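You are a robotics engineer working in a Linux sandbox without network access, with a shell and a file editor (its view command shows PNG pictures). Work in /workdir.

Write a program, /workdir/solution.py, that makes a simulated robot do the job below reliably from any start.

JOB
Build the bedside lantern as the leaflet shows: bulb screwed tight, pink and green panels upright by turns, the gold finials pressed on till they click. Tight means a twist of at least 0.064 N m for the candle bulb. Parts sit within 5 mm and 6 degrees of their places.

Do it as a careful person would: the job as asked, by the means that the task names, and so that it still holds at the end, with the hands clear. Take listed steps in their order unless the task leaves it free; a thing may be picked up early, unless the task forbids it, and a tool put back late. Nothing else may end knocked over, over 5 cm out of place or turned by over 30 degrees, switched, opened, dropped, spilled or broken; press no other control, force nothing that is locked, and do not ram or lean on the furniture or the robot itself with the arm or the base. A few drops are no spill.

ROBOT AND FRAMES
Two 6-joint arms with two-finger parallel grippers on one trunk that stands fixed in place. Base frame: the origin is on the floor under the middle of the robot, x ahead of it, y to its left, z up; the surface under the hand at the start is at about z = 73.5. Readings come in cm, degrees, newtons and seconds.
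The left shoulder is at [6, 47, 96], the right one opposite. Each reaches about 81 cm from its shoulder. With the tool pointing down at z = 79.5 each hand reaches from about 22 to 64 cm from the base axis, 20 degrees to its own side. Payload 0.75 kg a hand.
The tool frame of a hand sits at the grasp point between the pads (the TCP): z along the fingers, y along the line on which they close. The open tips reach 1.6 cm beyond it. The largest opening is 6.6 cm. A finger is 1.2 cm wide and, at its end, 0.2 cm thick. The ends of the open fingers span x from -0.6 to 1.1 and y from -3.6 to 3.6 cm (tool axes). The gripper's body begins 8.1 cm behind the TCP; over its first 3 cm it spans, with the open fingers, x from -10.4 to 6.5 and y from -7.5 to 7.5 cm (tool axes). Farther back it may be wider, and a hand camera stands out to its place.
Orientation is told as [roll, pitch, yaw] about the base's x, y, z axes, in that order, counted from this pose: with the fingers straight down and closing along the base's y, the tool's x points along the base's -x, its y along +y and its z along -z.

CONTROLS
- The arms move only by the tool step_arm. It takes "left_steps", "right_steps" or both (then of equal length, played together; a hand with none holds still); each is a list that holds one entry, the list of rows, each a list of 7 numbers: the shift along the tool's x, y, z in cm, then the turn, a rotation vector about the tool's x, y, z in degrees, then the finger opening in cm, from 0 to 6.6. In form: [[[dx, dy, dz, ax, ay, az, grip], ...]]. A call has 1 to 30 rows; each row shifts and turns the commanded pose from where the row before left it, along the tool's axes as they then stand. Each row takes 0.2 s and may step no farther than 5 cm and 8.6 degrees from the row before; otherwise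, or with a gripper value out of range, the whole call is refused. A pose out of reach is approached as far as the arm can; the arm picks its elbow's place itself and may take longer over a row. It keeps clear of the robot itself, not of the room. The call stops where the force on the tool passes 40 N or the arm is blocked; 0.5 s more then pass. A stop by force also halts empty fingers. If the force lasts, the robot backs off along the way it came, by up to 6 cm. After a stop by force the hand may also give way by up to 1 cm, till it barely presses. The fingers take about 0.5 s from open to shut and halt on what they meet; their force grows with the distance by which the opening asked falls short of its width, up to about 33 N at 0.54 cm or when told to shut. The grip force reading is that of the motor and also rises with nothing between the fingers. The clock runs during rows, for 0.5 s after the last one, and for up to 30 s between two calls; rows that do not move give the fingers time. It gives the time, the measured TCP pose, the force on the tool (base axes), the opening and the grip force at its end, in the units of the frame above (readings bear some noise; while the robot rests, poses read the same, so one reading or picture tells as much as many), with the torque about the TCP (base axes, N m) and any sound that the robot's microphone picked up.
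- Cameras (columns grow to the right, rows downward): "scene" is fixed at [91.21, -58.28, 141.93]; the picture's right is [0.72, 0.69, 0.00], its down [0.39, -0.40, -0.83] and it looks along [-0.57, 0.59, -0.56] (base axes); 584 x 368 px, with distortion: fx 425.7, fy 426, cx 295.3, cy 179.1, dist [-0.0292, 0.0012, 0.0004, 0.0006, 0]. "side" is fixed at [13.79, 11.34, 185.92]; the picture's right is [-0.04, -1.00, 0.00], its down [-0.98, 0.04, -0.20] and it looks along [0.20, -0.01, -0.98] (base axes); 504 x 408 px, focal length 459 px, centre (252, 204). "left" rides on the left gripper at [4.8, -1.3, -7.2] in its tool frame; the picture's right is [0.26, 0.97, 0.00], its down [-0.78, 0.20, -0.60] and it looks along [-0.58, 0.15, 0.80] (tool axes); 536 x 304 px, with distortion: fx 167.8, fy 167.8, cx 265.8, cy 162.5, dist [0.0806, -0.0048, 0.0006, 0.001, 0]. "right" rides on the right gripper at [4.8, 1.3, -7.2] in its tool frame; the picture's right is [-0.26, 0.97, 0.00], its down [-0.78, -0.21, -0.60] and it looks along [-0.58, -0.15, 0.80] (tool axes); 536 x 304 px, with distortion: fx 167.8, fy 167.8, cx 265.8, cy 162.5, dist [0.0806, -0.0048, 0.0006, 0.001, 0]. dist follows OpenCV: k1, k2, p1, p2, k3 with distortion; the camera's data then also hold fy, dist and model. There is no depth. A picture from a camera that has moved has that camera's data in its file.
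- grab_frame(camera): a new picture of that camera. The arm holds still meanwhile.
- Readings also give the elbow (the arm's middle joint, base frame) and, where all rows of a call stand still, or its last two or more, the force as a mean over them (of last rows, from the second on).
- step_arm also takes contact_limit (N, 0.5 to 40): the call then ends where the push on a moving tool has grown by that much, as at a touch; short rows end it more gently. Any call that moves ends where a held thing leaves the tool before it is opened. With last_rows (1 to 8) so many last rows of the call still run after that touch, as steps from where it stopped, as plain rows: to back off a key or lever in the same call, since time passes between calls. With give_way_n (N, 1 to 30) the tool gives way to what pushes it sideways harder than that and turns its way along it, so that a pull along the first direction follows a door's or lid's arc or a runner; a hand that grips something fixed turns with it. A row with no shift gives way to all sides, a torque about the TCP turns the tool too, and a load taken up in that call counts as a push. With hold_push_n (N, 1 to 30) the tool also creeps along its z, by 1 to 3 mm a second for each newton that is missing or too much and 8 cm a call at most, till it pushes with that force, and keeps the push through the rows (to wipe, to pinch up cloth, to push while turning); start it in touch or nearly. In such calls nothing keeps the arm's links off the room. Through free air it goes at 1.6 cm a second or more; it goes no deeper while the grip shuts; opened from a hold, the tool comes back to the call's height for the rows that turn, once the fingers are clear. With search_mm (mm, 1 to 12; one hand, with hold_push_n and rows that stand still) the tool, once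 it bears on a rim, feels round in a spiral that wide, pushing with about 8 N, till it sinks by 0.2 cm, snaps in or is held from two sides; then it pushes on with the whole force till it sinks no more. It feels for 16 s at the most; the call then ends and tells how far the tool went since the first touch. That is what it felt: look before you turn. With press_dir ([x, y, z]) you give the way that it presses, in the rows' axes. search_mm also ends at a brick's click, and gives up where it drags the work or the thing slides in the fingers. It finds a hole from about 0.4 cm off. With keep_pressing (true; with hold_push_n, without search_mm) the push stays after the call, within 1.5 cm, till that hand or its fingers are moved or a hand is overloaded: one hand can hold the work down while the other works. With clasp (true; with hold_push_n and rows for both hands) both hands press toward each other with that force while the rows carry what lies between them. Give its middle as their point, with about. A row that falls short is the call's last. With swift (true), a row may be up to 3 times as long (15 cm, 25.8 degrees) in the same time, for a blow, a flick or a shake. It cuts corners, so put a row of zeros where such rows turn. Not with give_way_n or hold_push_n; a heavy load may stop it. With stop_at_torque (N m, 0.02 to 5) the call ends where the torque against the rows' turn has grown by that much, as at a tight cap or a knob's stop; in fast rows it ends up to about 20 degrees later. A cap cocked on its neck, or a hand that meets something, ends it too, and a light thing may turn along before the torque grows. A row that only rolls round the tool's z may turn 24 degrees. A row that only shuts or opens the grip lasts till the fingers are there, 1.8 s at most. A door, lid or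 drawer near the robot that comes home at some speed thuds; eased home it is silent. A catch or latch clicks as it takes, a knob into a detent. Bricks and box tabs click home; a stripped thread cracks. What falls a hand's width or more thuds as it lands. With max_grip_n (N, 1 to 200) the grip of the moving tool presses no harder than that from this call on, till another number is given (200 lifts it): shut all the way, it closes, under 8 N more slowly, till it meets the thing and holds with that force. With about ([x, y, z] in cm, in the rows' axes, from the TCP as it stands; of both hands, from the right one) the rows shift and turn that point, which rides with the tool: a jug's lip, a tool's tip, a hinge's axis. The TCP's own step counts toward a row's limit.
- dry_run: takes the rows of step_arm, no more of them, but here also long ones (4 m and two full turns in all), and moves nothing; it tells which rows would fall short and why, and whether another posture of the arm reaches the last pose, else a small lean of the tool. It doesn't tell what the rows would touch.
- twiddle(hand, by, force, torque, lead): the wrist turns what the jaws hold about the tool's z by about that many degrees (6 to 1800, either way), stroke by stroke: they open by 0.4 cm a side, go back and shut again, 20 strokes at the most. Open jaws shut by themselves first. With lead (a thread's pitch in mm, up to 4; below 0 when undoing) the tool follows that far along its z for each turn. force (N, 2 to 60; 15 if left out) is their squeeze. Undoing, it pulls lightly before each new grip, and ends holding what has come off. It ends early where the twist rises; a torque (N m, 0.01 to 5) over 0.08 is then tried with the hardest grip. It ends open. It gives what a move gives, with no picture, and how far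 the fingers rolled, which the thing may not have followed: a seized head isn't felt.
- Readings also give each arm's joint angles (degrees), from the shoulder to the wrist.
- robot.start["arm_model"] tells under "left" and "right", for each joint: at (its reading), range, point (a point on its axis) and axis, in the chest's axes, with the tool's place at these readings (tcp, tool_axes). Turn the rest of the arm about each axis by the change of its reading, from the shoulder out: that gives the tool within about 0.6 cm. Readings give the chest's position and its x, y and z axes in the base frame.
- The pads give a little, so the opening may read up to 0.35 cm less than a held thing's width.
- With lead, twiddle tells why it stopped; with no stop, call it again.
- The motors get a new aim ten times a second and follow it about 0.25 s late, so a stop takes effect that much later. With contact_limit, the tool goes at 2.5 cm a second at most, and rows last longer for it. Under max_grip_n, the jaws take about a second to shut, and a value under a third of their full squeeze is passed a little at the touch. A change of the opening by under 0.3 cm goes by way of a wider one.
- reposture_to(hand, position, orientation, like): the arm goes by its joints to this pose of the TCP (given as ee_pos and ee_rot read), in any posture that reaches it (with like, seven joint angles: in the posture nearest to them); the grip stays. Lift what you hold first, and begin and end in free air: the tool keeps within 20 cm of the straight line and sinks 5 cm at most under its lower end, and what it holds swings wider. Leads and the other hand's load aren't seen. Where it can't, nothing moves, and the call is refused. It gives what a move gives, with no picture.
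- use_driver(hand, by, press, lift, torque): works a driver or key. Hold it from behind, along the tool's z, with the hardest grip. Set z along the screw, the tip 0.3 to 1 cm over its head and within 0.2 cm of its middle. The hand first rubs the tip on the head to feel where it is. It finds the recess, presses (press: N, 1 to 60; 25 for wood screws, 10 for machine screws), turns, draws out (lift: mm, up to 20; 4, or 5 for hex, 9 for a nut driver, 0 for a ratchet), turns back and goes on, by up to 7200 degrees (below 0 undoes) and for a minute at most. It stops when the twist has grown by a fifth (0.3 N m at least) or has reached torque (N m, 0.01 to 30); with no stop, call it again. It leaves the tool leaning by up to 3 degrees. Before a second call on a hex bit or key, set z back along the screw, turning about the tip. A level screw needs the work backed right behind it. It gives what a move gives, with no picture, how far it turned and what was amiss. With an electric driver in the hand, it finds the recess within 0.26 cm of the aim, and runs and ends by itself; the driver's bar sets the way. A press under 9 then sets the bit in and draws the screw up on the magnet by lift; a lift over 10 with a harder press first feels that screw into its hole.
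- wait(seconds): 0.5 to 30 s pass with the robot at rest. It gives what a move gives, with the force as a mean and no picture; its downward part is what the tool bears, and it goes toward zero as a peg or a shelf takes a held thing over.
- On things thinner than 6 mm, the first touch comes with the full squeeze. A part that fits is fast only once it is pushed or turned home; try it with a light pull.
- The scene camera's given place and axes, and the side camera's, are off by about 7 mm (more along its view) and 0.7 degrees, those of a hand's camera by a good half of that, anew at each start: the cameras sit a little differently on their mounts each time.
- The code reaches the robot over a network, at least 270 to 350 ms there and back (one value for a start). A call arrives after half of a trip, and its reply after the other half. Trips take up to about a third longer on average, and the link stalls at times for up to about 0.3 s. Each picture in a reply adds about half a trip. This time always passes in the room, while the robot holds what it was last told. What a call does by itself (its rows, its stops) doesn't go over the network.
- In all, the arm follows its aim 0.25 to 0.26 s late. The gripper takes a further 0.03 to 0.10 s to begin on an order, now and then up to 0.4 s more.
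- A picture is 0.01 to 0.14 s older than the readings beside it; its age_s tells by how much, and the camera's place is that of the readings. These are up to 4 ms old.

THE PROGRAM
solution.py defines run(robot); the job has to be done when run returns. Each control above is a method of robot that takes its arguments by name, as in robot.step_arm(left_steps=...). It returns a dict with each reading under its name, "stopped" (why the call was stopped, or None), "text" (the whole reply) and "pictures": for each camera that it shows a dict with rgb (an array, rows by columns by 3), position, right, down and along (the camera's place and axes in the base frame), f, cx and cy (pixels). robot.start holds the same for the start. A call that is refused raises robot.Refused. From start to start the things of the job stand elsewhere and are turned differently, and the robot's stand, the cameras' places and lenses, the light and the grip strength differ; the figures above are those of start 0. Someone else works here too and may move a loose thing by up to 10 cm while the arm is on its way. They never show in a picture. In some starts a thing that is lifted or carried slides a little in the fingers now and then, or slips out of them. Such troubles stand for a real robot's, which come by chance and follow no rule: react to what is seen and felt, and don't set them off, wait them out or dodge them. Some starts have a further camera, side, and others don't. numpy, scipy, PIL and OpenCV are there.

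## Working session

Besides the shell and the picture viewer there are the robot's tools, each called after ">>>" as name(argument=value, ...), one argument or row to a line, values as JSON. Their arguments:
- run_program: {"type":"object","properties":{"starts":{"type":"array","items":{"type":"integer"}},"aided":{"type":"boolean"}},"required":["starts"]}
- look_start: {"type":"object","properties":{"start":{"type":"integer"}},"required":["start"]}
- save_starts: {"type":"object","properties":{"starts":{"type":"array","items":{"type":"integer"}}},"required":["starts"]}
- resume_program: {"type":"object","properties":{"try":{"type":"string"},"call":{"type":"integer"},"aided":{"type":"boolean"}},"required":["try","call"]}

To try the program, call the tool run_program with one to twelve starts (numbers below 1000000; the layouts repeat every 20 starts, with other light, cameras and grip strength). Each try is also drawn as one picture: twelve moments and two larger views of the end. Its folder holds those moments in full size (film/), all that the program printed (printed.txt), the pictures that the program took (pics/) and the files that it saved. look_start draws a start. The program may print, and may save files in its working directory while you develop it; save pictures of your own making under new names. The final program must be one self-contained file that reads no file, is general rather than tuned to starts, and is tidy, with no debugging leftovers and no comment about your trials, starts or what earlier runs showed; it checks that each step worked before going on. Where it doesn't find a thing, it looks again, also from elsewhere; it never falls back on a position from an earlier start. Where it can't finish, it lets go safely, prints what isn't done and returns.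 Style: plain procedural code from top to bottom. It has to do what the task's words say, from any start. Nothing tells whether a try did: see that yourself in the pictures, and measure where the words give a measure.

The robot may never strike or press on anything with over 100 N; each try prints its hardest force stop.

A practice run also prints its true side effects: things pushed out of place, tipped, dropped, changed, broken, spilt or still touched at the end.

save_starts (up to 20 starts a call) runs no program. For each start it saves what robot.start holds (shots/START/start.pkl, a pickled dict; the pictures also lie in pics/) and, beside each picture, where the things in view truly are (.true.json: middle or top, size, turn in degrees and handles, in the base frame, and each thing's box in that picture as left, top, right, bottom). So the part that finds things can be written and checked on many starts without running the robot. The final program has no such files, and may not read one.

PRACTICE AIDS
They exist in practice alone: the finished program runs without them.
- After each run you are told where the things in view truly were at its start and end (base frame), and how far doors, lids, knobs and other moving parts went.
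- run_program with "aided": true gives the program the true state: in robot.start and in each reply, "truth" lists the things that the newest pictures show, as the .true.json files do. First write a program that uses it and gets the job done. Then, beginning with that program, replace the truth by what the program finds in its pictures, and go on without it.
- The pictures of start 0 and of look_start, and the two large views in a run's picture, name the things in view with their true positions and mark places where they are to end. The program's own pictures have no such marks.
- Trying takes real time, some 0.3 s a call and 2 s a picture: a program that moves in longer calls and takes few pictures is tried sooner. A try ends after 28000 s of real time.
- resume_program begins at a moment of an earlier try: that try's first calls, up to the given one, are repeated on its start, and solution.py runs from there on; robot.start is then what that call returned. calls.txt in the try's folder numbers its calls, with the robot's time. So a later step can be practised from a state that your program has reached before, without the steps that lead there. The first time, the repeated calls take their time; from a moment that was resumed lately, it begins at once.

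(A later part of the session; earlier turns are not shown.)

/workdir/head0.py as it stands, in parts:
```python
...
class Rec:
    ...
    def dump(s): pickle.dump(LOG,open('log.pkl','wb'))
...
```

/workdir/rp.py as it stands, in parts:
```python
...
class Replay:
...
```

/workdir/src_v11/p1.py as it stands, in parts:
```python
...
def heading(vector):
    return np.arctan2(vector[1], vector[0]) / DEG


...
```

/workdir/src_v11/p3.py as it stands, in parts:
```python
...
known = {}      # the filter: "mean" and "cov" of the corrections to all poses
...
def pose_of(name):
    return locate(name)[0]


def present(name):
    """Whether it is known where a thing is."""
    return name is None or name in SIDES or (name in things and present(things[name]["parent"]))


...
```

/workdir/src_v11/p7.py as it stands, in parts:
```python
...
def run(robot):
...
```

>>> run_program(
  starts=[274,279,264,276,265,267,273,263,260,271,268,270],
)

```text
start 274: the program ran to its end; ended at 1361 s after 746 calls; force stops 0; side effects: none; picture: runs/029_start274/film.png
truly, at the start (base frame, cm): lantern base middle [42.9, 5.7, 77.1], turned -91.0 degrees; lantern post middle [51.1, 20.6, 82.4], turned -91.0 degrees; plum blossom panel middle [50.8, 32.8, 81.2], turned -91.0 degrees; lantern post middle [48.2, 25.6, 82.4], turned -91.0 degrees; bamboo panel middle [42.8, 32.9, 81.2], turned -91.0 degrees; lantern post middle [44.3, 20.7, 82.4], turned -91.0 degrees; plum blossom panel middle [34.8, 33.0, 81.2], turned -91.0 degrees; lantern post middle [41.4, 25.7, 82.4], turned -91.0 degrees; bamboo panel middle [50.9, 41.3, 81.2], turned -91.0 degrees; lantern post middle [37.5, 20.8, 82.4], turned -91.0 degrees; plum blossom panel middle [42.9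, 41.4, 81.2], turned -91.0 degrees; lantern post middle [34.6, 25.8, 82.4], turned -91.0 degrees; bamboo panel middle [34.9, 41.5, 81.2], turned -91.0 degrees; lantern crown middle [41.6, -16.8, 76.4], turned -91.0 degrees; gold finial middle [36.8, -31.1, 75.6], turned -88.0 degrees; gold finial middle [41.8, -30.5, 75.6], turned 100.0 degrees
truly, at the end (base frame, cm): lantern base middle [42.2, 6.5, 77.1], turned -91.0 degrees; lantern post middle [35.2, 2.6, 84.4], turned -121.0 degrees; plum blossom panel middle [35.3, 6.6, 83.2], turned -91.0 degrees; lantern post middle [42.4, 14.5, 84.4], turned -85.0 degrees; bamboo panel middle [49.2, 6.3, 83.2], turned -91.0 degrees; lantern post middle [35.4, 10.6, 84.4], turned -102.0 degrees; plum blossom panel middle [45.7, 0.5, 83.2], turned -151.0 degrees; lantern post middle [49.1, 2.4, 84.4], turned -117.0 degrees; bamboo panel middle [38.6, 0.6, 83.2], turned -31.0 degrees; lantern post middle [42.1, -1.5, 84.4], turned -98.0 degrees; plum blossom panel middle [45.9, 12.4, 83.2], turned -31.0 degrees; lantern post middle [49.2, 10.4, 84.4], turned -85.0 degrees; bamboo panel middle [38.9, 12.6, 83.2], turned 29.0 degrees; lantern crown middle [42.3, 6.5, 92.2], turned 29.0 degrees; gold finial middle [42.4, 14.5, 92.6], turned 62.0 degrees; gold finial middle [49.2, 10.3, 92.6], turned 14.0 degrees
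Trouble: the finial 2 isn't where it was.
The lantern is built.

start 279: the program ran to its end; ended at 1322 s after 746 calls; force stops 0; side effects: none; picture: runs/029_start279/film.png
truly, at the start (base frame, cm): lantern base middle [32.8, 3.0, 77.1], turned -88.0 degrees; lantern post middle [40.3, 18.3, 82.4], turned -88.0 degrees; plum blossom panel middle [39.4, 30.4, 81.2], turned -88.0 degrees; lantern post middle [37.2, 23.2, 82.4], turned -88.0 degrees; bamboo panel middle [31.4, 30.2, 81.2], turned -88.0 degrees; lantern post middle [33.5, 18.0, 82.4], turned -88.0 degrees; plum blossom panel middle [23.4, 29.9, 81.2], turned -88.0 degrees; lantern post middle [30.4, 22.9, 82.4], turned -88.0 degrees; bamboo panel middle [39.1, 38.9, 81.2], turned -88.0 degrees; lantern post middle [26.7, 17.8, 82.4], turned -88.0 degrees; plum blossom panel middle [31.2, 38.7, 81.2], turned -88.0 degrees; lantern post middle [23.6, 22.7, 82.4], turned -88.0 degrees; bamboo panel middle [23.2, 38.4, 81.2], turned -88.0 degrees; lantern crown middle [32.6, -19.5, 76.4], turned -88.0 degrees; gold finial middle [26.0, -32.7, 75.6], turned -88.0 degrees; gold finial middle [31.5, -32.5, 75.6], turned -88.0 degrees
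truly, at the end (base frame, cm): lantern base middle [32.1, 3.8, 77.1], turned -90.0 degrees; lantern post middle [39.0, 7.9, 84.4], turned -102.0 degrees; plum blossom panel middle [35.6, -2.2, 83.2], turned -150.0 degrees; lantern post middle [39.0, -0.1, 84.4], turned -97.0 degrees; bamboo panel middle [39.0, 3.8, 83.2], turned -90.0 degrees; lantern post middle [32.0, 11.9, 84.4], turned -98.0 degrees; plum blossom panel middle [35.6, 9.8, 83.2], turned -30.0 degrees; lantern post middle [25.2, -0.2, 84.4], turned -112.0 degrees; bamboo panel middle [28.7, -2.2, 83.2], turned -30.0 degrees; lantern post middle [32.2, -4.2, 84.4], turned -101.0 degrees; plum blossom panel middle [25.2, 3.8, 83.2], turned -90.0 degrees; lantern post middle [25.1, 7.8, 84.4], turned -98.0 degrees; bamboo panel middle [28.5, 9.8, 83.2], turned 30.0 degrees; lantern crown middle [32.1, 3.8, 92.2], turned -90.0 degrees; gold finial middle [25.1, 7.8, 92.6], turned -175.0 degrees; gold finial middle [32.0, 11.9, 92.6], turned 108.0 degrees
The lantern is built.

start 264: the program ran to its end; ended at 1289 s after 736 calls; force stops 0; side effects: none; picture: runs/029_start264/film.png
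truly, at the start (base frame, cm): lantern base middle [37.5, 0.0, 77.1], turned -90.0 degrees; lantern post middle [45.5, 15.0, 82.4], turned -90.0 degrees; plum blossom panel middle [45.0, 27.2, 81.2], turned -90.0 degrees; lantern post middle [42.5, 20.0, 82.4], turned -90.0 degrees; bamboo panel middle [37.0, 27.2, 81.2], turned -90.0 degrees; lantern post middle [38.7, 15.0, 82.4], turned -90.0 degrees; plum blossom panel middle [29.0, 27.2, 81.2], turned -90.0 degrees; lantern post middle [35.7, 20.0, 82.4], turned -90.0 degrees; bamboo panel middle [45.0, 35.7, 81.2], turned -90.0 degrees; lantern post middle [31.9, 15.0, 82.4], turned -90.0 degrees; plum blossom panel middle [37.0, 35.7, 81.2], turned -90.0 degrees; lantern post middle [28.9, 20.0, 82.4], turned -90.0 degrees; bamboo panel middle [29.0, 35.7, 81.2], turned -90.0 degrees; lantern crown middle [36.5, -22.5, 76.4], turned -90.0 degrees; gold finial middle [29.5, -35.5, 75.6], turned -90.0 degrees; gold finial middle [35.0, -35.5, 75.6], turned -90.0 degrees
truly, at the end (base frame, cm): lantern base middle [37.2, -0.3, 77.1], turned -89.0 degrees; lantern post middle [44.1, -4.2, 84.4], turned -99.0 degrees; plum blossom panel middle [30.3, -0.3, 83.2], turned -90.0 degrees; lantern post middle [30.3, -4.3, 84.4], turned -129.0 degrees; bamboo panel middle [33.9, -6.0, 83.2], turned -29.0 degrees; lantern post middle [44.1, 3.8, 84.4], turned -95.0 degrees; plum blossom panel middle [40.7, -6.2, 83.2], turned -150.0 degrees; lantern post middle [37.1, 7.7, 84.4], turned -101.0 degrees; bamboo panel middle [44.1, -0.2, 83.2], turned -89.0 degrees; lantern post middle [37.3, -8.2, 84.4], turned -97.0 degrees; plum blossom panel middle [40.6, 5.7, 83.2], turned -29.0 degrees; lantern post middle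 [30.2, 3.7, 84.4], turned -99.0 degrees; bamboo panel middle [33.6, 5.6, 83.2], turned 31.0 degrees; lantern crown middle [37.2, -0.3, 92.2], turned -29.0 degrees; gold finial middle [30.2, 3.7, 92.6], turned -176.0 degrees; gold finial middle [37.3, -8.2, 92.6], turned -120.0 degrees
The lantern is built.

start 276: the program ran to its end; ended at 1276 s after 746 calls; force stops 0; side effects: none; picture: runs/029_start276/film.png
truly, at the start (base frame, cm): lantern base middle [38.0, 11.4, 77.1], turned -90.0 degrees; lantern post middle [46.1, 26.3, 82.4], turned -90.0 degrees; plum blossom panel middle [45.7, 38.5, 81.2], turned -90.0 degrees; lantern post middle [43.1, 31.4, 82.4], turned -90.0 degrees; bamboo panel middle [37.7, 38.6, 81.2], turned -90.0 degrees; lantern post middle [39.3, 26.4, 82.4], turned -90.0 degrees; plum blossom panel middle [29.7, 38.7, 81.2], turned -90.0 degrees; lantern post middle [36.3, 31.4, 82.4], turned -90.0 degrees; bamboo panel middle [45.8, 47.0, 81.2], turned -90.0 degrees; lantern post middle [32.5, 26.5, 82.4], turned -90.0 degrees; plum blossom panel middle [37.8, 47.1, 81.2], turned -90.0 degrees; lantern post middle [29.5, 31.5, 82.4], turned -90.0 degrees; bamboo panel middle [29.8, 47.2, 81.2], turned -90.0 degrees; lantern crown middle [36.8, -11.1, 76.4], turned -90.0 degrees; gold finial middle [29.6, -24.0, 75.6], turned -90.0 degrees; gold finial middle [34.1, -24.0, 75.6], turned -168.0 degrees
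truly, at the end (base frame, cm): lantern base middle [37.4, 11.9, 77.1], turned -90.0 degrees; lantern post middle [44.4, 16.0, 84.4], turned -84.0 degrees; plum blossom panel middle [40.9, 5.9, 83.2], turned 30.0 degrees; lantern post middle [37.5, 3.9, 84.4], turned -120.0 degrees; bamboo panel middle [44.4, 11.9, 83.2], turned -90.0 degrees; lantern post middle [37.4, 19.9, 84.4], turned -101.0 degrees; plum blossom panel middle [40.9, 17.9, 83.2], turned -30.0 degrees; lantern post middle [44.4, 8.0, 84.4], turned -122.0 degrees; bamboo panel middle [34.1, 5.9, 83.2], turned 150.0 degrees; lantern post middle [30.6, 7.9, 84.4], turned -100.0 degrees; plum blossom panel middle [30.5, 11.8, 83.2], turned 90.0 degrees; lantern post middle [30.5, 15.9, 84.4], turned -107.0 degrees; bamboo panel middle [34.0, 17.9, 83.2], turned -150.0 degrees; lantern crown middle [37.5, 11.9, 92.2], turned -90.0 degrees; gold finial middle [30.6, 7.9, 92.6], turned 133.0 degrees; gold finial middle [44.4, 16.0, 92.6], turned -125.0 degrees
The lantern is built.

start 265: the program ran to its end; ended at 1314 s after 760 calls; force stops 0; side effects: none; picture: runs/029_start265/film.png
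truly, at the start (base frame, cm): lantern base middle [37.5, 0.0, 77.1], turned -90.0 degrees; lantern post middle [45.5, 15.0, 82.4], turned -90.0 degrees; plum blossom panel middle [45.0, 27.2, 81.2], turned -90.0 degrees; lantern post middle [42.5, 20.0, 82.4], turned -90.0 degrees; bamboo panel middle [37.0, 27.2, 81.2], turned -90.0 degrees; lantern post middle [38.7, 15.0, 82.4], turned -90.0 degrees; plum blossom panel middle [29.0, 27.2, 81.2], turned -90.0 degrees; lantern post middle [35.7, 20.0, 82.4], turned -90.0 degrees; bamboo panel middle [45.0, 35.7, 81.2], turned -90.0 degrees; lantern post middle [31.9, 15.0, 82.4], turned -90.0 degrees; plum blossom panel middle [37.0, 35.7, 81.2], turned -90.0 degrees; lantern post middle [28.9, 20.0, 82.4], turned -90.0 degrees; bamboo panel middle [29.0, 35.7, 81.2], turned -90.0 degrees; lantern crown middle [44.1, -22.7, 76.4], turned -92.0 degrees; gold finial middle [29.5, -35.5, 75.6], turned -90.0 degrees; gold finial middle [42.6, -34.5, 75.6], turned -172.0 degrees
truly, at the end (base frame, cm): lantern base middle [36.9, -0.8, 77.1], turned -89.0 degrees; lantern post middle [43.9, -4.7, 84.4], turned -80.0 degrees; plum blossom panel middle [30.0, -1.0, 83.2], turned -89.0 degrees; lantern post middle [30.0, -5.0, 84.4], turned -119.0 degrees; bamboo panel middle [33.7, -6.6, 83.2], turned -29.0 degrees; lantern post middle [36.7, 7.2, 84.4], turned -100.0 degrees; plum blossom panel middle [40.5, -6.8, 83.2], turned -149.0 degrees; lantern post middle [43.7, 3.3, 84.4], turned -99.0 degrees; bamboo panel middle [43.8, -0.7, 83.2], turned -89.0 degrees; lantern post middle [37.1, -8.8, 84.4], turned -98.0 degrees; plum blossom panel middle [40.2, 5.3, 83.2], turned -29.0 degrees; lantern post middle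 [29.9, 3.0, 84.4], turned -110.0 degrees; bamboo panel middle [33.2, 5.0, 83.2], turned 31.0 degrees; lantern crown middle [36.9, -0.8, 92.2], turned -89.0 degrees; gold finial middle [43.9, -4.7, 92.6], turned 78.0 degrees; gold finial middle [36.7, 7.2, 92.6], turned 80.0 degrees
The lantern is built.

start 267: the program ran to its end; ended at 1358 s after 784 calls; force stops 0; side effects: none; picture: runs/029_start267/film.png
truly, at the start (base frame, cm): lantern base middle [37.9, -0.7, 77.1], turned -91.0 degrees; lantern post middle [46.0, 14.2, 82.4], turned -91.0 degrees; plum blossom panel middle [45.6, 26.4, 81.2], turned -91.0 degrees; lantern post middle [43.1, 19.2, 82.4], turned -91.0 degrees; bamboo panel middle [37.6, 26.5, 81.2], turned -91.0 degrees; lantern post middle [39.2, 14.3, 82.4], turned -91.0 degrees; plum blossom panel middle [29.6, 26.6, 81.2], turned -91.0 degrees; lantern post middle [36.3, 19.3, 82.4], turned -91.0 degrees; bamboo panel middle [45.7, 34.9, 81.2], turned -91.0 degrees; lantern post middle [32.4, 14.3, 82.4], turned -91.0 degrees; plum blossom panel middle [37.7, 35.0, 81.2], turned -91.0 degrees; lantern post middle [29.5, 19.4, 82.4], turned -91.0 degrees; bamboo panel middle [29.7, 35.1, 81.2], turned -91.0 degrees; lantern crown middle [36.7, -23.2, 76.4], turned -91.0 degrees; gold finial middle [29.5, -36.1, 75.6], turned -91.0 degrees; gold finial middle [35.0, -36.2, 75.6], turned -91.0 degrees
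truly, at the end (base frame, cm): lantern base middle [37.8, -0.9, 77.1], turned -90.0 degrees; lantern post middle [44.7, -4.9, 84.4], turned -105.0 degrees; plum blossom panel middle [41.3, 5.1, 83.2], turned -31.0 degrees; lantern post middle [44.7, 3.1, 84.4], turned -106.0 degrees; bamboo panel middle [34.4, -7.0, 83.2], turned -30.0 degrees; lantern post middle [37.8, 7.1, 84.4], turned -96.0 degrees; plum blossom panel middle [41.3, -6.9, 83.2], turned -150.0 degrees; lantern post middle [30.9, -4.9, 84.4], turned -124.0 degrees; bamboo panel middle [44.7, -1.0, 83.2], turned -90.0 degrees; lantern post middle [37.8, -8.9, 84.4], turned -101.0 degrees; plum blossom panel middle [30.9, -0.9, 83.2], turned -90.0 degrees; lantern post middle [30.9, 3.1, 84.4], turned -103.0 degrees; bamboo panel middle [34.4, 5.1, 83.2], turned 30.0 degrees; lantern crown middle [37.8, -0.9, 92.2], turned -30.0 degrees; gold finial middle [44.7, -4.9, 92.6], turned 21.0 degrees; gold finial middle [44.7, 3.0, 92.6], turned 125.0 degrees
Trouble: the finial 1 isn't where it was.
The lantern is built.

start 273: the program ran to its end; ended at 1178 s after 674 calls; force stops 0; side effects: none; picture: runs/029_start273/film.png
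truly, at the start (base frame, cm): lantern base middle [28.8, 3.1, 77.1], turned -91.0 degrees; lantern post middle [37.0, 18.0, 82.4], turned -91.0 degrees; plum blossom panel middle [36.6, 30.2, 81.2], turned -91.0 degrees; lantern post middle [34.1, 23.0, 82.4], turned -91.0 degrees; bamboo panel middle [28.6, 30.3, 81.2], turned -91.0 degrees; lantern post middle [30.2, 18.0, 82.4], turned -91.0 degrees; plum blossom panel middle [20.7, 30.4, 81.2], turned -91.0 degrees; lantern post middle [27.3, 23.1, 82.4], turned -91.0 degrees; bamboo panel middle [36.8, 38.7, 81.2], turned -91.0 degrees; lantern post middle [23.4, 18.1, 82.4], turned -91.0 degrees; plum blossom panel middle [28.8, 38.8, 81.2], turned -91.0 degrees; lantern post middle [20.5, 23.2, 82.4], turned -91.0 degrees; bamboo panel middle [20.8, 38.9, 81.2], turned -91.0 degrees; lantern crown middle [27.5, -19.4, 76.4], turned -91.0 degrees; gold finial middle [20.4, -32.3, 75.6], turned -91.0 degrees; gold finial middle [27.6, -35.3, 75.6], turned 51.0 degrees
truly, at the end (base frame, cm): lantern base middle [27.9, 4.3, 77.1], turned -90.0 degrees; lantern post middle [34.8, 8.3, 84.4], turned -103.0 degrees; plum blossom panel middle [20.9, 4.3, 83.2], turned -90.0 degrees; lantern post middle [34.8, 0.3, 84.4], turned -99.0 degrees; bamboo panel middle [24.4, -1.7, 83.2], turned -30.0 degrees; lantern post middle [20.9, 8.4, 84.4], turned -120.0 degrees; plum blossom panel middle [31.4, -1.7, 83.2], turned -150.0 degrees; lantern post middle [20.9, 0.3, 84.4], turned -123.0 degrees; bamboo panel middle [34.8, 4.3, 83.2], turned -90.0 degrees; lantern post middle [27.8, -3.7, 84.4], turned -105.0 degrees; plum blossom panel middle [31.3, 10.3, 83.2], turned -30.0 degrees; lantern post middle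 [27.9, 12.3, 84.4], turned -80.0 degrees; bamboo panel middle [24.5, 10.4, 83.2], turned -150.0 degrees; lantern crown middle [27.9, 4.3, 92.2], turned -30.0 degrees; gold finial middle [27.7, -3.7, 92.6], turned -130.0 degrees; gold finial middle [27.9, 12.3, 92.6], turned -75.0 degrees
The lantern is built.

start 263: the program ran to its end; ended at 1228 s after 726 calls; force stops 0; side effects: none; picture: runs/029_start263/film.png
truly, at the start (base frame, cm): lantern base middle [37.5, 0.0, 77.1], turned -90.0 degrees; lantern post middle [45.5, 15.0, 82.4], turned -90.0 degrees; plum blossom panel middle [45.0, 27.2, 81.2], turned -90.0 degrees; lantern post middle [42.5, 20.0, 82.4], turned -90.0 degrees; bamboo panel middle [37.0, 27.2, 81.2], turned -90.0 degrees; lantern post middle [38.7, 15.0, 82.4], turned -90.0 degrees; plum blossom panel middle [29.0, 27.2, 81.2], turned -90.0 degrees; lantern post middle [35.7, 20.0, 82.4], turned -90.0 degrees; bamboo panel middle [45.0, 35.7, 81.2], turned -90.0 degrees; lantern post middle [31.9, 15.0, 82.4], turned -90.0 degrees; plum blossom panel middle [37.0, 35.7, 81.2], turned -90.0 degrees; lantern post middle [28.9, 20.0, 82.4], turned -90.0 degrees; bamboo panel middle [29.0, 35.7, 81.2], turned -90.0 degrees; lantern crown middle [36.5, -22.5, 76.4], turned -90.0 degrees; gold finial middle [29.5, -35.5, 75.6], turned -90.0 degrees; gold finial middle [35.0, -35.5, 75.6], turned -90.0 degrees
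truly, at the end (base frame, cm): lantern base middle [37.5, 0.0, 77.1], turned -90.0 degrees; lantern post middle [30.5, -4.0, 84.4], turned -115.0 degrees; plum blossom panel middle [30.5, 0.0, 83.2], turned -90.0 degrees; lantern post middle [44.4, 4.0, 84.4], turned -103.0 degrees; bamboo panel middle [34.1, -6.0, 83.2], turned -30.0 degrees; lantern post middle [37.5, -8.0, 84.4], turned -118.0 degrees; plum blossom panel middle [41.0, -5.9, 83.2], turned -150.0 degrees; lantern post middle [37.5, 8.0, 84.4], turned -104.0 degrees; bamboo panel middle [44.2, 0.0, 83.2], turned -90.0 degrees; lantern post middle [44.4, -4.0, 84.4], turned -100.0 degrees; plum blossom panel middle [40.9, 6.0, 83.2], turned -30.0 degrees; lantern post middle [30.5, 4.0, 84.4], turned -105.0 degrees; bamboo panel middle [33.9, 6.0, 83.2], turned 30.0 degrees; lantern crown middle [37.5, 0.0, 92.2], turned -30.0 degrees; gold finial middle [37.5, -7.9, 92.6], turned -34.0 degrees; gold finial middle [37.5, 7.9, 92.6], turned 166.0 degrees
The lantern is built.

start 260: the program ran to its end; ended at 1219 s after 711 calls; force stops 0; side effects: none; picture: runs/029_start260/film.png
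truly, at the start (base frame, cm): lantern base middle [39.0, 9.4, 77.1], turned -89.0 degrees; lantern post middle [46.7, 24.5, 82.4], turned -89.0 degrees; plum blossom panel middle [46.0, 36.7, 81.2], turned -89.0 degrees; lantern post middle [43.6, 29.4, 82.4], turned -89.0 degrees; bamboo panel middle [38.0, 36.5, 81.2], turned -89.0 degrees; lantern post middle [39.9, 24.4, 82.4], turned -89.0 degrees; plum blossom panel middle [30.0, 36.4, 81.2], turned -89.0 degrees; lantern post middle [36.8, 29.3, 82.4], turned -89.0 degrees; bamboo panel middle [45.8, 45.2, 81.2], turned -89.0 degrees; lantern post middle [33.1, 24.2, 82.4], turned -89.0 degrees; plum blossom panel middle [37.8, 45.0, 81.2], turned -89.0 degrees; lantern post middle [30.0, 29.2, 82.4], turned -89.0 degrees; bamboo panel middle [29.8, 44.9, 81.2], turned -89.0 degrees; lantern crown middle [40.0, -14.7, 76.4], turned 7.0 degrees; gold finial middle [31.7, -26.3, 75.6], turned -89.0 degrees; gold finial middle [37.2, -26.2, 75.6], turned -89.0 degrees
truly, at the end (base frame, cm): lantern base middle [39.1, 9.3, 77.1], turned -89.0 degrees; lantern post middle [45.9, 13.4, 84.4], turned -101.0 degrees; plum blossom panel middle [32.1, 9.1, 83.2], turned -89.0 degrees; lantern post middle [32.3, 5.1, 84.4], turned -115.0 degrees; bamboo panel middle [46.0, 9.4, 83.2], turned -89.0 degrees; lantern post middle [32.0, 13.2, 84.4], turned -106.0 degrees; plum blossom panel middle [42.6, 3.3, 83.2], turned -149.0 degrees; lantern post middle [39.2, 1.3, 84.4], turned -103.0 degrees; bamboo panel middle [35.7, 3.2, 83.2], turned -29.0 degrees; lantern post middle [46.1, 5.4, 84.4], turned -98.0 degrees; plum blossom panel middle [42.5, 15.3, 83.2], turned -29.0 degrees; lantern post middle [38.9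, 17.3, 84.4], turned -96.0 degrees; bamboo panel middle [35.4, 15.2, 83.2], turned 31.0 degrees; lantern crown middle [39.0, 9.3, 92.2], turned 31.0 degrees; gold finial middle [46.1, 5.4, 92.6], turned 90.0 degrees; gold finial middle [38.9, 17.3, 92.6], turned 65.0 degrees
Trouble: a pink doesn't sit as it should.
The lantern is built.

start 271: the program ran to its end; ended at 1258 s after 722 calls; force stops 0; side effects: none; picture: runs/029_start271/film.png
truly, at the start (base frame, cm): lantern base middle [32.5, 0.0, 77.1], turned -90.0 degrees; lantern post middle [40.5, 15.0, 82.4], turned -90.0 degrees; plum blossom panel middle [40.0, 27.2, 81.2], turned -90.0 degrees; lantern post middle [37.5, 20.0, 82.4], turned -90.0 degrees; bamboo panel middle [32.0, 27.2, 81.2], turned -90.0 degrees; lantern post middle [33.7, 15.0, 82.4], turned -90.0 degrees; plum blossom panel middle [24.0, 27.2, 81.2], turned -90.0 degrees; lantern post middle [30.7, 20.0, 82.4], turned -90.0 degrees; bamboo panel middle [40.0, 35.7, 81.2], turned -90.0 degrees; lantern post middle [26.9, 15.0, 82.4], turned -90.0 degrees; plum blossom panel middle [32.0, 35.7, 81.2], turned -90.0 degrees; lantern post middle [23.9, 20.0, 82.4], turned -90.0 degrees; bamboo panel middle [24.0, 35.7, 81.2], turned -90.0 degrees; lantern crown middle [31.5, -22.5, 76.4], turned -90.0 degrees; gold finial middle [24.5, -35.5, 75.6], turned -90.0 degrees; gold finial middle [27.9, -37.7, 75.6], turned -68.0 degrees
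truly, at the end (base frame, cm): lantern base middle [32.1, -0.8, 77.1], turned -90.0 degrees; lantern post middle [25.1, -4.7, 84.4], turned -115.0 degrees; plum blossom panel middle [35.6, 5.2, 83.2], turned -31.0 degrees; lantern post middle [39.0, -4.8, 84.4], turned -107.0 degrees; bamboo panel middle [28.6, -6.8, 83.2], turned -30.0 degrees; lantern post middle [25.2, 3.3, 84.4], turned -103.0 degrees; plum blossom panel middle [35.6, -6.7, 83.2], turned -150.0 degrees; lantern post middle [39.1, 3.2, 84.4], turned -89.0 degrees; bamboo panel middle [39.0, -0.8, 83.2], turned -90.0 degrees; lantern post middle [32.1, -8.7, 84.4], turned -103.0 degrees; plum blossom panel middle [25.2, -0.7, 83.2], turned -90.0 degrees; lantern post middle [32.2, 7.2, 84.4], turned -83.0 degrees; bamboo panel middle [28.7, 5.2, 83.2], turned -151.0 degrees; lantern crown middle [32.1, -0.8, 92.2], turned -30.0 degrees; gold finial middle [25.2, 3.3, 92.6], turned -155.0 degrees; gold finial middle [39.1, 3.2, 92.6], turned 122.0 degrees
The lantern is built.

start 268: the program ran to its end; ended at 1059 s after 618 calls; force stops 0; side effects: none; picture: runs/029_start268/film.png
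truly, at the start (base frame, cm): lantern base middle [48.9, -4.9, 77.1], turned -4.0 degrees; lantern post middle [52.0, 10.6, 82.4], turned -90.0 degrees; plum blossom panel middle [51.5, 22.8, 81.2], turned -90.0 degrees; lantern post middle [49.0, 15.6, 82.4], turned -90.0 degrees; bamboo panel middle [43.5, 22.8, 81.2], turned -90.0 degrees; lantern post middle [45.2, 10.6, 82.4], turned -90.0 degrees; plum blossom panel middle [35.5, 22.8, 81.2], turned -90.0 degrees; lantern post middle [42.2, 15.6, 82.4], turned -90.0 degrees; bamboo panel middle [51.5, 31.3, 81.2], turned -90.0 degrees; lantern post middle [38.4, 10.6, 82.4], turned -90.0 degrees; plum blossom panel middle [43.5, 31.3, 81.2], turned -90.0 degrees; lantern post middle [35.4, 15.6, 82.4], turned -90.0 degrees; bamboo panel middle [35.5, 31.3, 81.2], turned -90.0 degrees; lantern crown middle [42.9, -26.9, 76.4], turned -90.0 degrees; gold finial middle [35.9, -39.9, 75.6], turned -90.0 degrees; gold finial middle [45.1, -42.3, 75.6], turned 148.0 degrees
truly, at the end (base frame, cm): lantern base middle [47.8, -3.3, 77.1], turned -6.0 degrees; lantern post middle [44.6, 4.0, 84.4], turned -105.0 degrees; plum blossom panel middle [53.3, -7.4, 83.2], turned -127.0 degrees; lantern post middle [43.0, -9.7, 84.4], turned -104.0 degrees; bamboo panel middle [43.4, 22.7, 81.2], turned -90.0 degrees; lantern post middle [52.5, 3.1, 84.4], turned -90.0 degrees; plum blossom panel middle [48.5, 3.6, 83.2], turned -6.0 degrees; lantern post middle [39.8, -2.4, 84.4], turned -102.0 degrees; bamboo panel middle [51.4, 31.2, 81.2], turned -90.0 degrees; lantern post middle [51.0, -10.6, 84.4], turned -112.0 degrees; plum blossom panel middle [41.4, -6.0, 83.2], turned -66.0 degrees; lantern post middle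 [55.7, -4.2, 84.4], turned -136.0 degrees; bamboo panel middle [47.0, -10.2, 83.2], turned -7.0 degrees; lantern crown middle [42.9, -27.0, 76.4], turned -90.0 degrees; gold finial middle [35.9, -40.0, 75.6], turned -90.0 degrees; gold finial middle [45.1, -42.4, 75.6], turned 148.0 degrees
Trouble: the base isn't where it was.
Trouble: the green 3 isn't where it was.
Trouble: there is no way to bring the green 1 to its place.
Trouble: there is no way to bring the green 1 to its place.
Trouble: there is no way to bring the green 1 to its place.
Trouble: there is no way to bring the green 1 to its place.
Trouble: there is no way to bring the green 1 to its place.
Trouble: there is no way to bring the green 1 to its place.
Trouble: there is no way to bring the green 1 to its place.
Trouble: there is no way to bring the green 1 to its place.
Trouble: there is no way to bring the green 1 to its place.
Trouble: there is no way to bring the green 1 to its place.
Not done: green, crown, finial.

start 270: the program ran to its end; ended at 1223 s after 710 calls; force stops 0; side effects: none; picture: runs/029_start270/film.png
truly, at the start (base frame, cm): lantern base middle [37.5, 10.0, 77.1], turned -90.0 degrees; lantern post middle [45.5, 25.0, 82.4], turned -90.0 degrees; plum blossom panel middle [45.0, 37.2, 81.2], turned -90.0 degrees; lantern post middle [42.5, 30.0, 82.4], turned -90.0 degrees; bamboo panel middle [37.0, 37.2, 81.2], turned -90.0 degrees; lantern post middle [38.7, 25.0, 82.4], turned -90.0 degrees; plum blossom panel middle [29.0, 37.2, 81.2], turned -90.0 degrees; lantern post middle [35.7, 30.0, 82.4], turned -90.0 degrees; bamboo panel middle [45.0, 45.7, 81.2], turned -90.0 degrees; lantern post middle [31.9, 25.0, 82.4], turned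 -90.0 degrees; plum blossom panel middle [37.0, 45.7, 81.2], turned -90.0 degrees; lantern post middle [28.9, 30.0, 82.4], turned -90.0 degrees; bamboo panel middle [29.0, 45.7, 81.2], turned -90.0 degrees; lantern crown middle [36.5, -12.5, 76.4], turned -90.0 degrees; gold finial middle [29.5, -25.5, 75.6], turned -90.0 degrees; gold finial middle [38.9, -27.1, 75.6], turned -40.0 degrees
truly, at the end (base frame, cm): lantern base middle [36.6, 11.0, 77.1], turned -90.0 degrees; lantern post middle [29.7, 6.9, 84.4], turned -105.0 degrees; plum blossom panel middle [40.1, 4.9, 83.2], turned 30.0 degrees; lantern post middle [43.5, 15.0, 84.4], turned -120.0 degrees; bamboo panel middle [43.5, 11.0, 83.2], turned -90.0 degrees; lantern post middle [36.5, 18.9, 84.4], turned -103.0 degrees; plum blossom panel middle [40.1, 16.9, 83.2], turned -30.0 degrees; lantern post middle [43.6, 7.0, 84.4], turned -114.0 degrees; bamboo panel middle [33.1, 16.9, 83.2], turned 30.0 degrees; lantern post middle [36.7, 2.9, 84.4], turned -96.0 degrees; plum blossom panel middle [29.7, 10.9, 83.2], turned -90.0 degrees; lantern post middle [29.7, 14.9, 84.4], turned -104.0 degrees; bamboo panel middle [33.2, 4.9, 83.2], turned -30.0 degrees; lantern crown middle [36.6, 10.9, 92.2], turned 31.0 degrees; gold finial middle [43.6, 7.0, 92.6], turned 67.0 degrees; gold finial middle [43.5, 14.9, 92.6], turned 134.0 degrees
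Trouble: the crown isn't where it was.
The lantern is built.
```

```bash
cd /workdir
cat > t9.py <<'E'
from rp import *
import copy,sys,pickle
R=Replay('runs/029_start268',int(sys.argv[1])); S={}
def nt(*a):
    if a[0] not in('find','paper','rests','held','at','lower'): print(R.k,*[('%.2f'%x if isinstance(x,(float,np.floating)) else x) for x in a])
dev.note=nt; dev.checkpoint=lambda:None
ST=[240]*4+[125,2]; dev.stroke=lambda r,s: ST.pop(0)
dev.square_up=lambda *a: np.zeros(3)
dev.lower=lambda *a: True
_l=dev.look
def lk(robot,side,free=True):
    p=_l(robot,side,free); S[R.k]=(side,known['mean'].copy(),np.diag(known['cov']).copy(),copy.deepcopy(things),copy.deepcopy(arms))
    if present('base') and R.k>30: print('    ',R.k,side[0],'base',pose_of('base')[:2,3],'%.0f'%heading(pose_of('base')[:3,0]),np.array(p['match'].get('base',(0,0))))
    return p
dev.look=lk
try: run(R)
except Done as e: print('done',e)
pickle.dump(S,open('S268.pkl','wb'))
E
python t9.py 95 | cut -c1-130; grep -n "base isn" -r runs/023_start168/notes.txt | head -3
```

```text
30 missing []
30 plan 0.06 right base  15.00
     33 r base [49.09 -4.85] 57 [80.46  0.99]
33 inspect base 80/0.99
     35 r base [49.13 -4.81] 57 [98.47  0.06]
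35 inspect base 98/0.06
35 again base 0.38 0.10 [ 0.09 -0.   -0.    0.    0.   -2.2 ] 0
35 TROUBLE the base isn't where it was
Trouble: the base isn't where it was.
     38 r base [49.13 -4.81] 57 [72.88  0.05]
     40 r base [49.13 -4.82] 57 [79.73  0.03]
     42 r base [49.12 -4.82] 57 [100.38   0.06]
     44 r base [49.12 -4.82] 57 [75.88  0.09]
44 again base 0.38 0.23 [ 0.89 -0.09 -0.    0.    0.    3.08] 0
44 poor base 327.08 0.06
44 gone base
44 missing []
44 plan 0.31 right base  28.00
     46 r base [52.61 -0.47] 60 [39.49  1.  ]
46 inspect base 39/1.00
     48 r base [52.65 -0.46] 60 [96.04  0.97]
48 inspect base 96/0.97
     50 r base [52.67 -0.45] 60 [81.12  0.94]
50 inspect base 81/0.94
50 opening 2.56
     55 r base [49.43 -2.13] 50 [78.69  0.96]
55 inspect base 79/0.96
     57 r base [49.38 -2.14] 50 [46.  1.]
57 inspect base 46/1.00
57 drawn [49.38 -2.14 74.38] [-6 -1  0] 61.59
57 plan 0.33 right bulb  15.00
     59 r base [49.37 -2.14] 50 [95.94  0.99]
59 inspect bulb 19/1.00
     61 r base [49.38 -2.14] 50 [36.5   0.94]
61 inspect bulb 39/0.80
     63 r base [49.38 -2.13] 50 [18.    0.94]
63 inspect bulb 30/0.75
63 opening 3.29
     66 r base [49.38 -2.13] 51 [50.4   0.81]
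66 inspect bulb 26/0.64
66 again bulb 0.54 0.58 [ 0.08 -0.   -0.15  0.01 -1.74 -0.01] 0
     70 l base [49.41 -2.15] 50 [56.09  0.95]
     71 r base [49.38 -2.16] 50 [61.73  1.  ]
71 inspect bulb 1/0.78 bulb 21/0.60 base 56/0.95 base 62/1.00
     73 l base [49.42 -2.17] 50 [56.13  0.91]
     74 r base [49.4  -2.13] 50 [80.78  1.  ]
74 inspect bulb 3/0.71 bulb 36/0.40 base 56/0.91 base 81/1.00
     76 l base [49.43 -2.16] 50 [52.57  0.96]
     77 r base [49.42 -2.13] 50 [75.26  0.99]
77 inspect bulb 10/0.44 bulb 37/0.28 base 53/0.96 base 75/0.99
77 hover [ 0.02 -0.06  1.8 ] 0.24 [-0.03  0.01  0.02  0.27 -0.15 -0.19]
     82 l base [49.42 -2.16] 50 [48.98  0.96]
     83 r base [49.41 -2.14] 50 [71.17  0.97]
83 inspect bulb 7/0.59 bulb 24/0.65 base 49/0.96 base 71/0.97
     85 l base [49.41 -2.16] 50 [50.5   0.95]
     86 r base [49.39 -2.17] 50 [57.1  1. ]
86 inspect bulb 13/0.67 bulb 18/0.92 base 50/0.95 base 57/1.00
86 placed bulb [-0.    0.   -0.07] 0.15
86 sits [('bulb', array([ 0.  ,  0.  , -0.07]), np.float64(0.15338252405547753))]
     88 r base [49.38 -2.15] 50 [85.06  1.  ]
88 inspect bulb 14/1.00
     90 r base [49.38 -2.14] 50 [77.92  1.  ]
90 inspect bulb 28/0.90
     92 r base [49.38 -2.13] 50 [66.34  0.98]
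92 inspect bulb 33/0.85
92 opening 3.29
done 
75:[35 88s] TROUBLE the base isn't where it was
```

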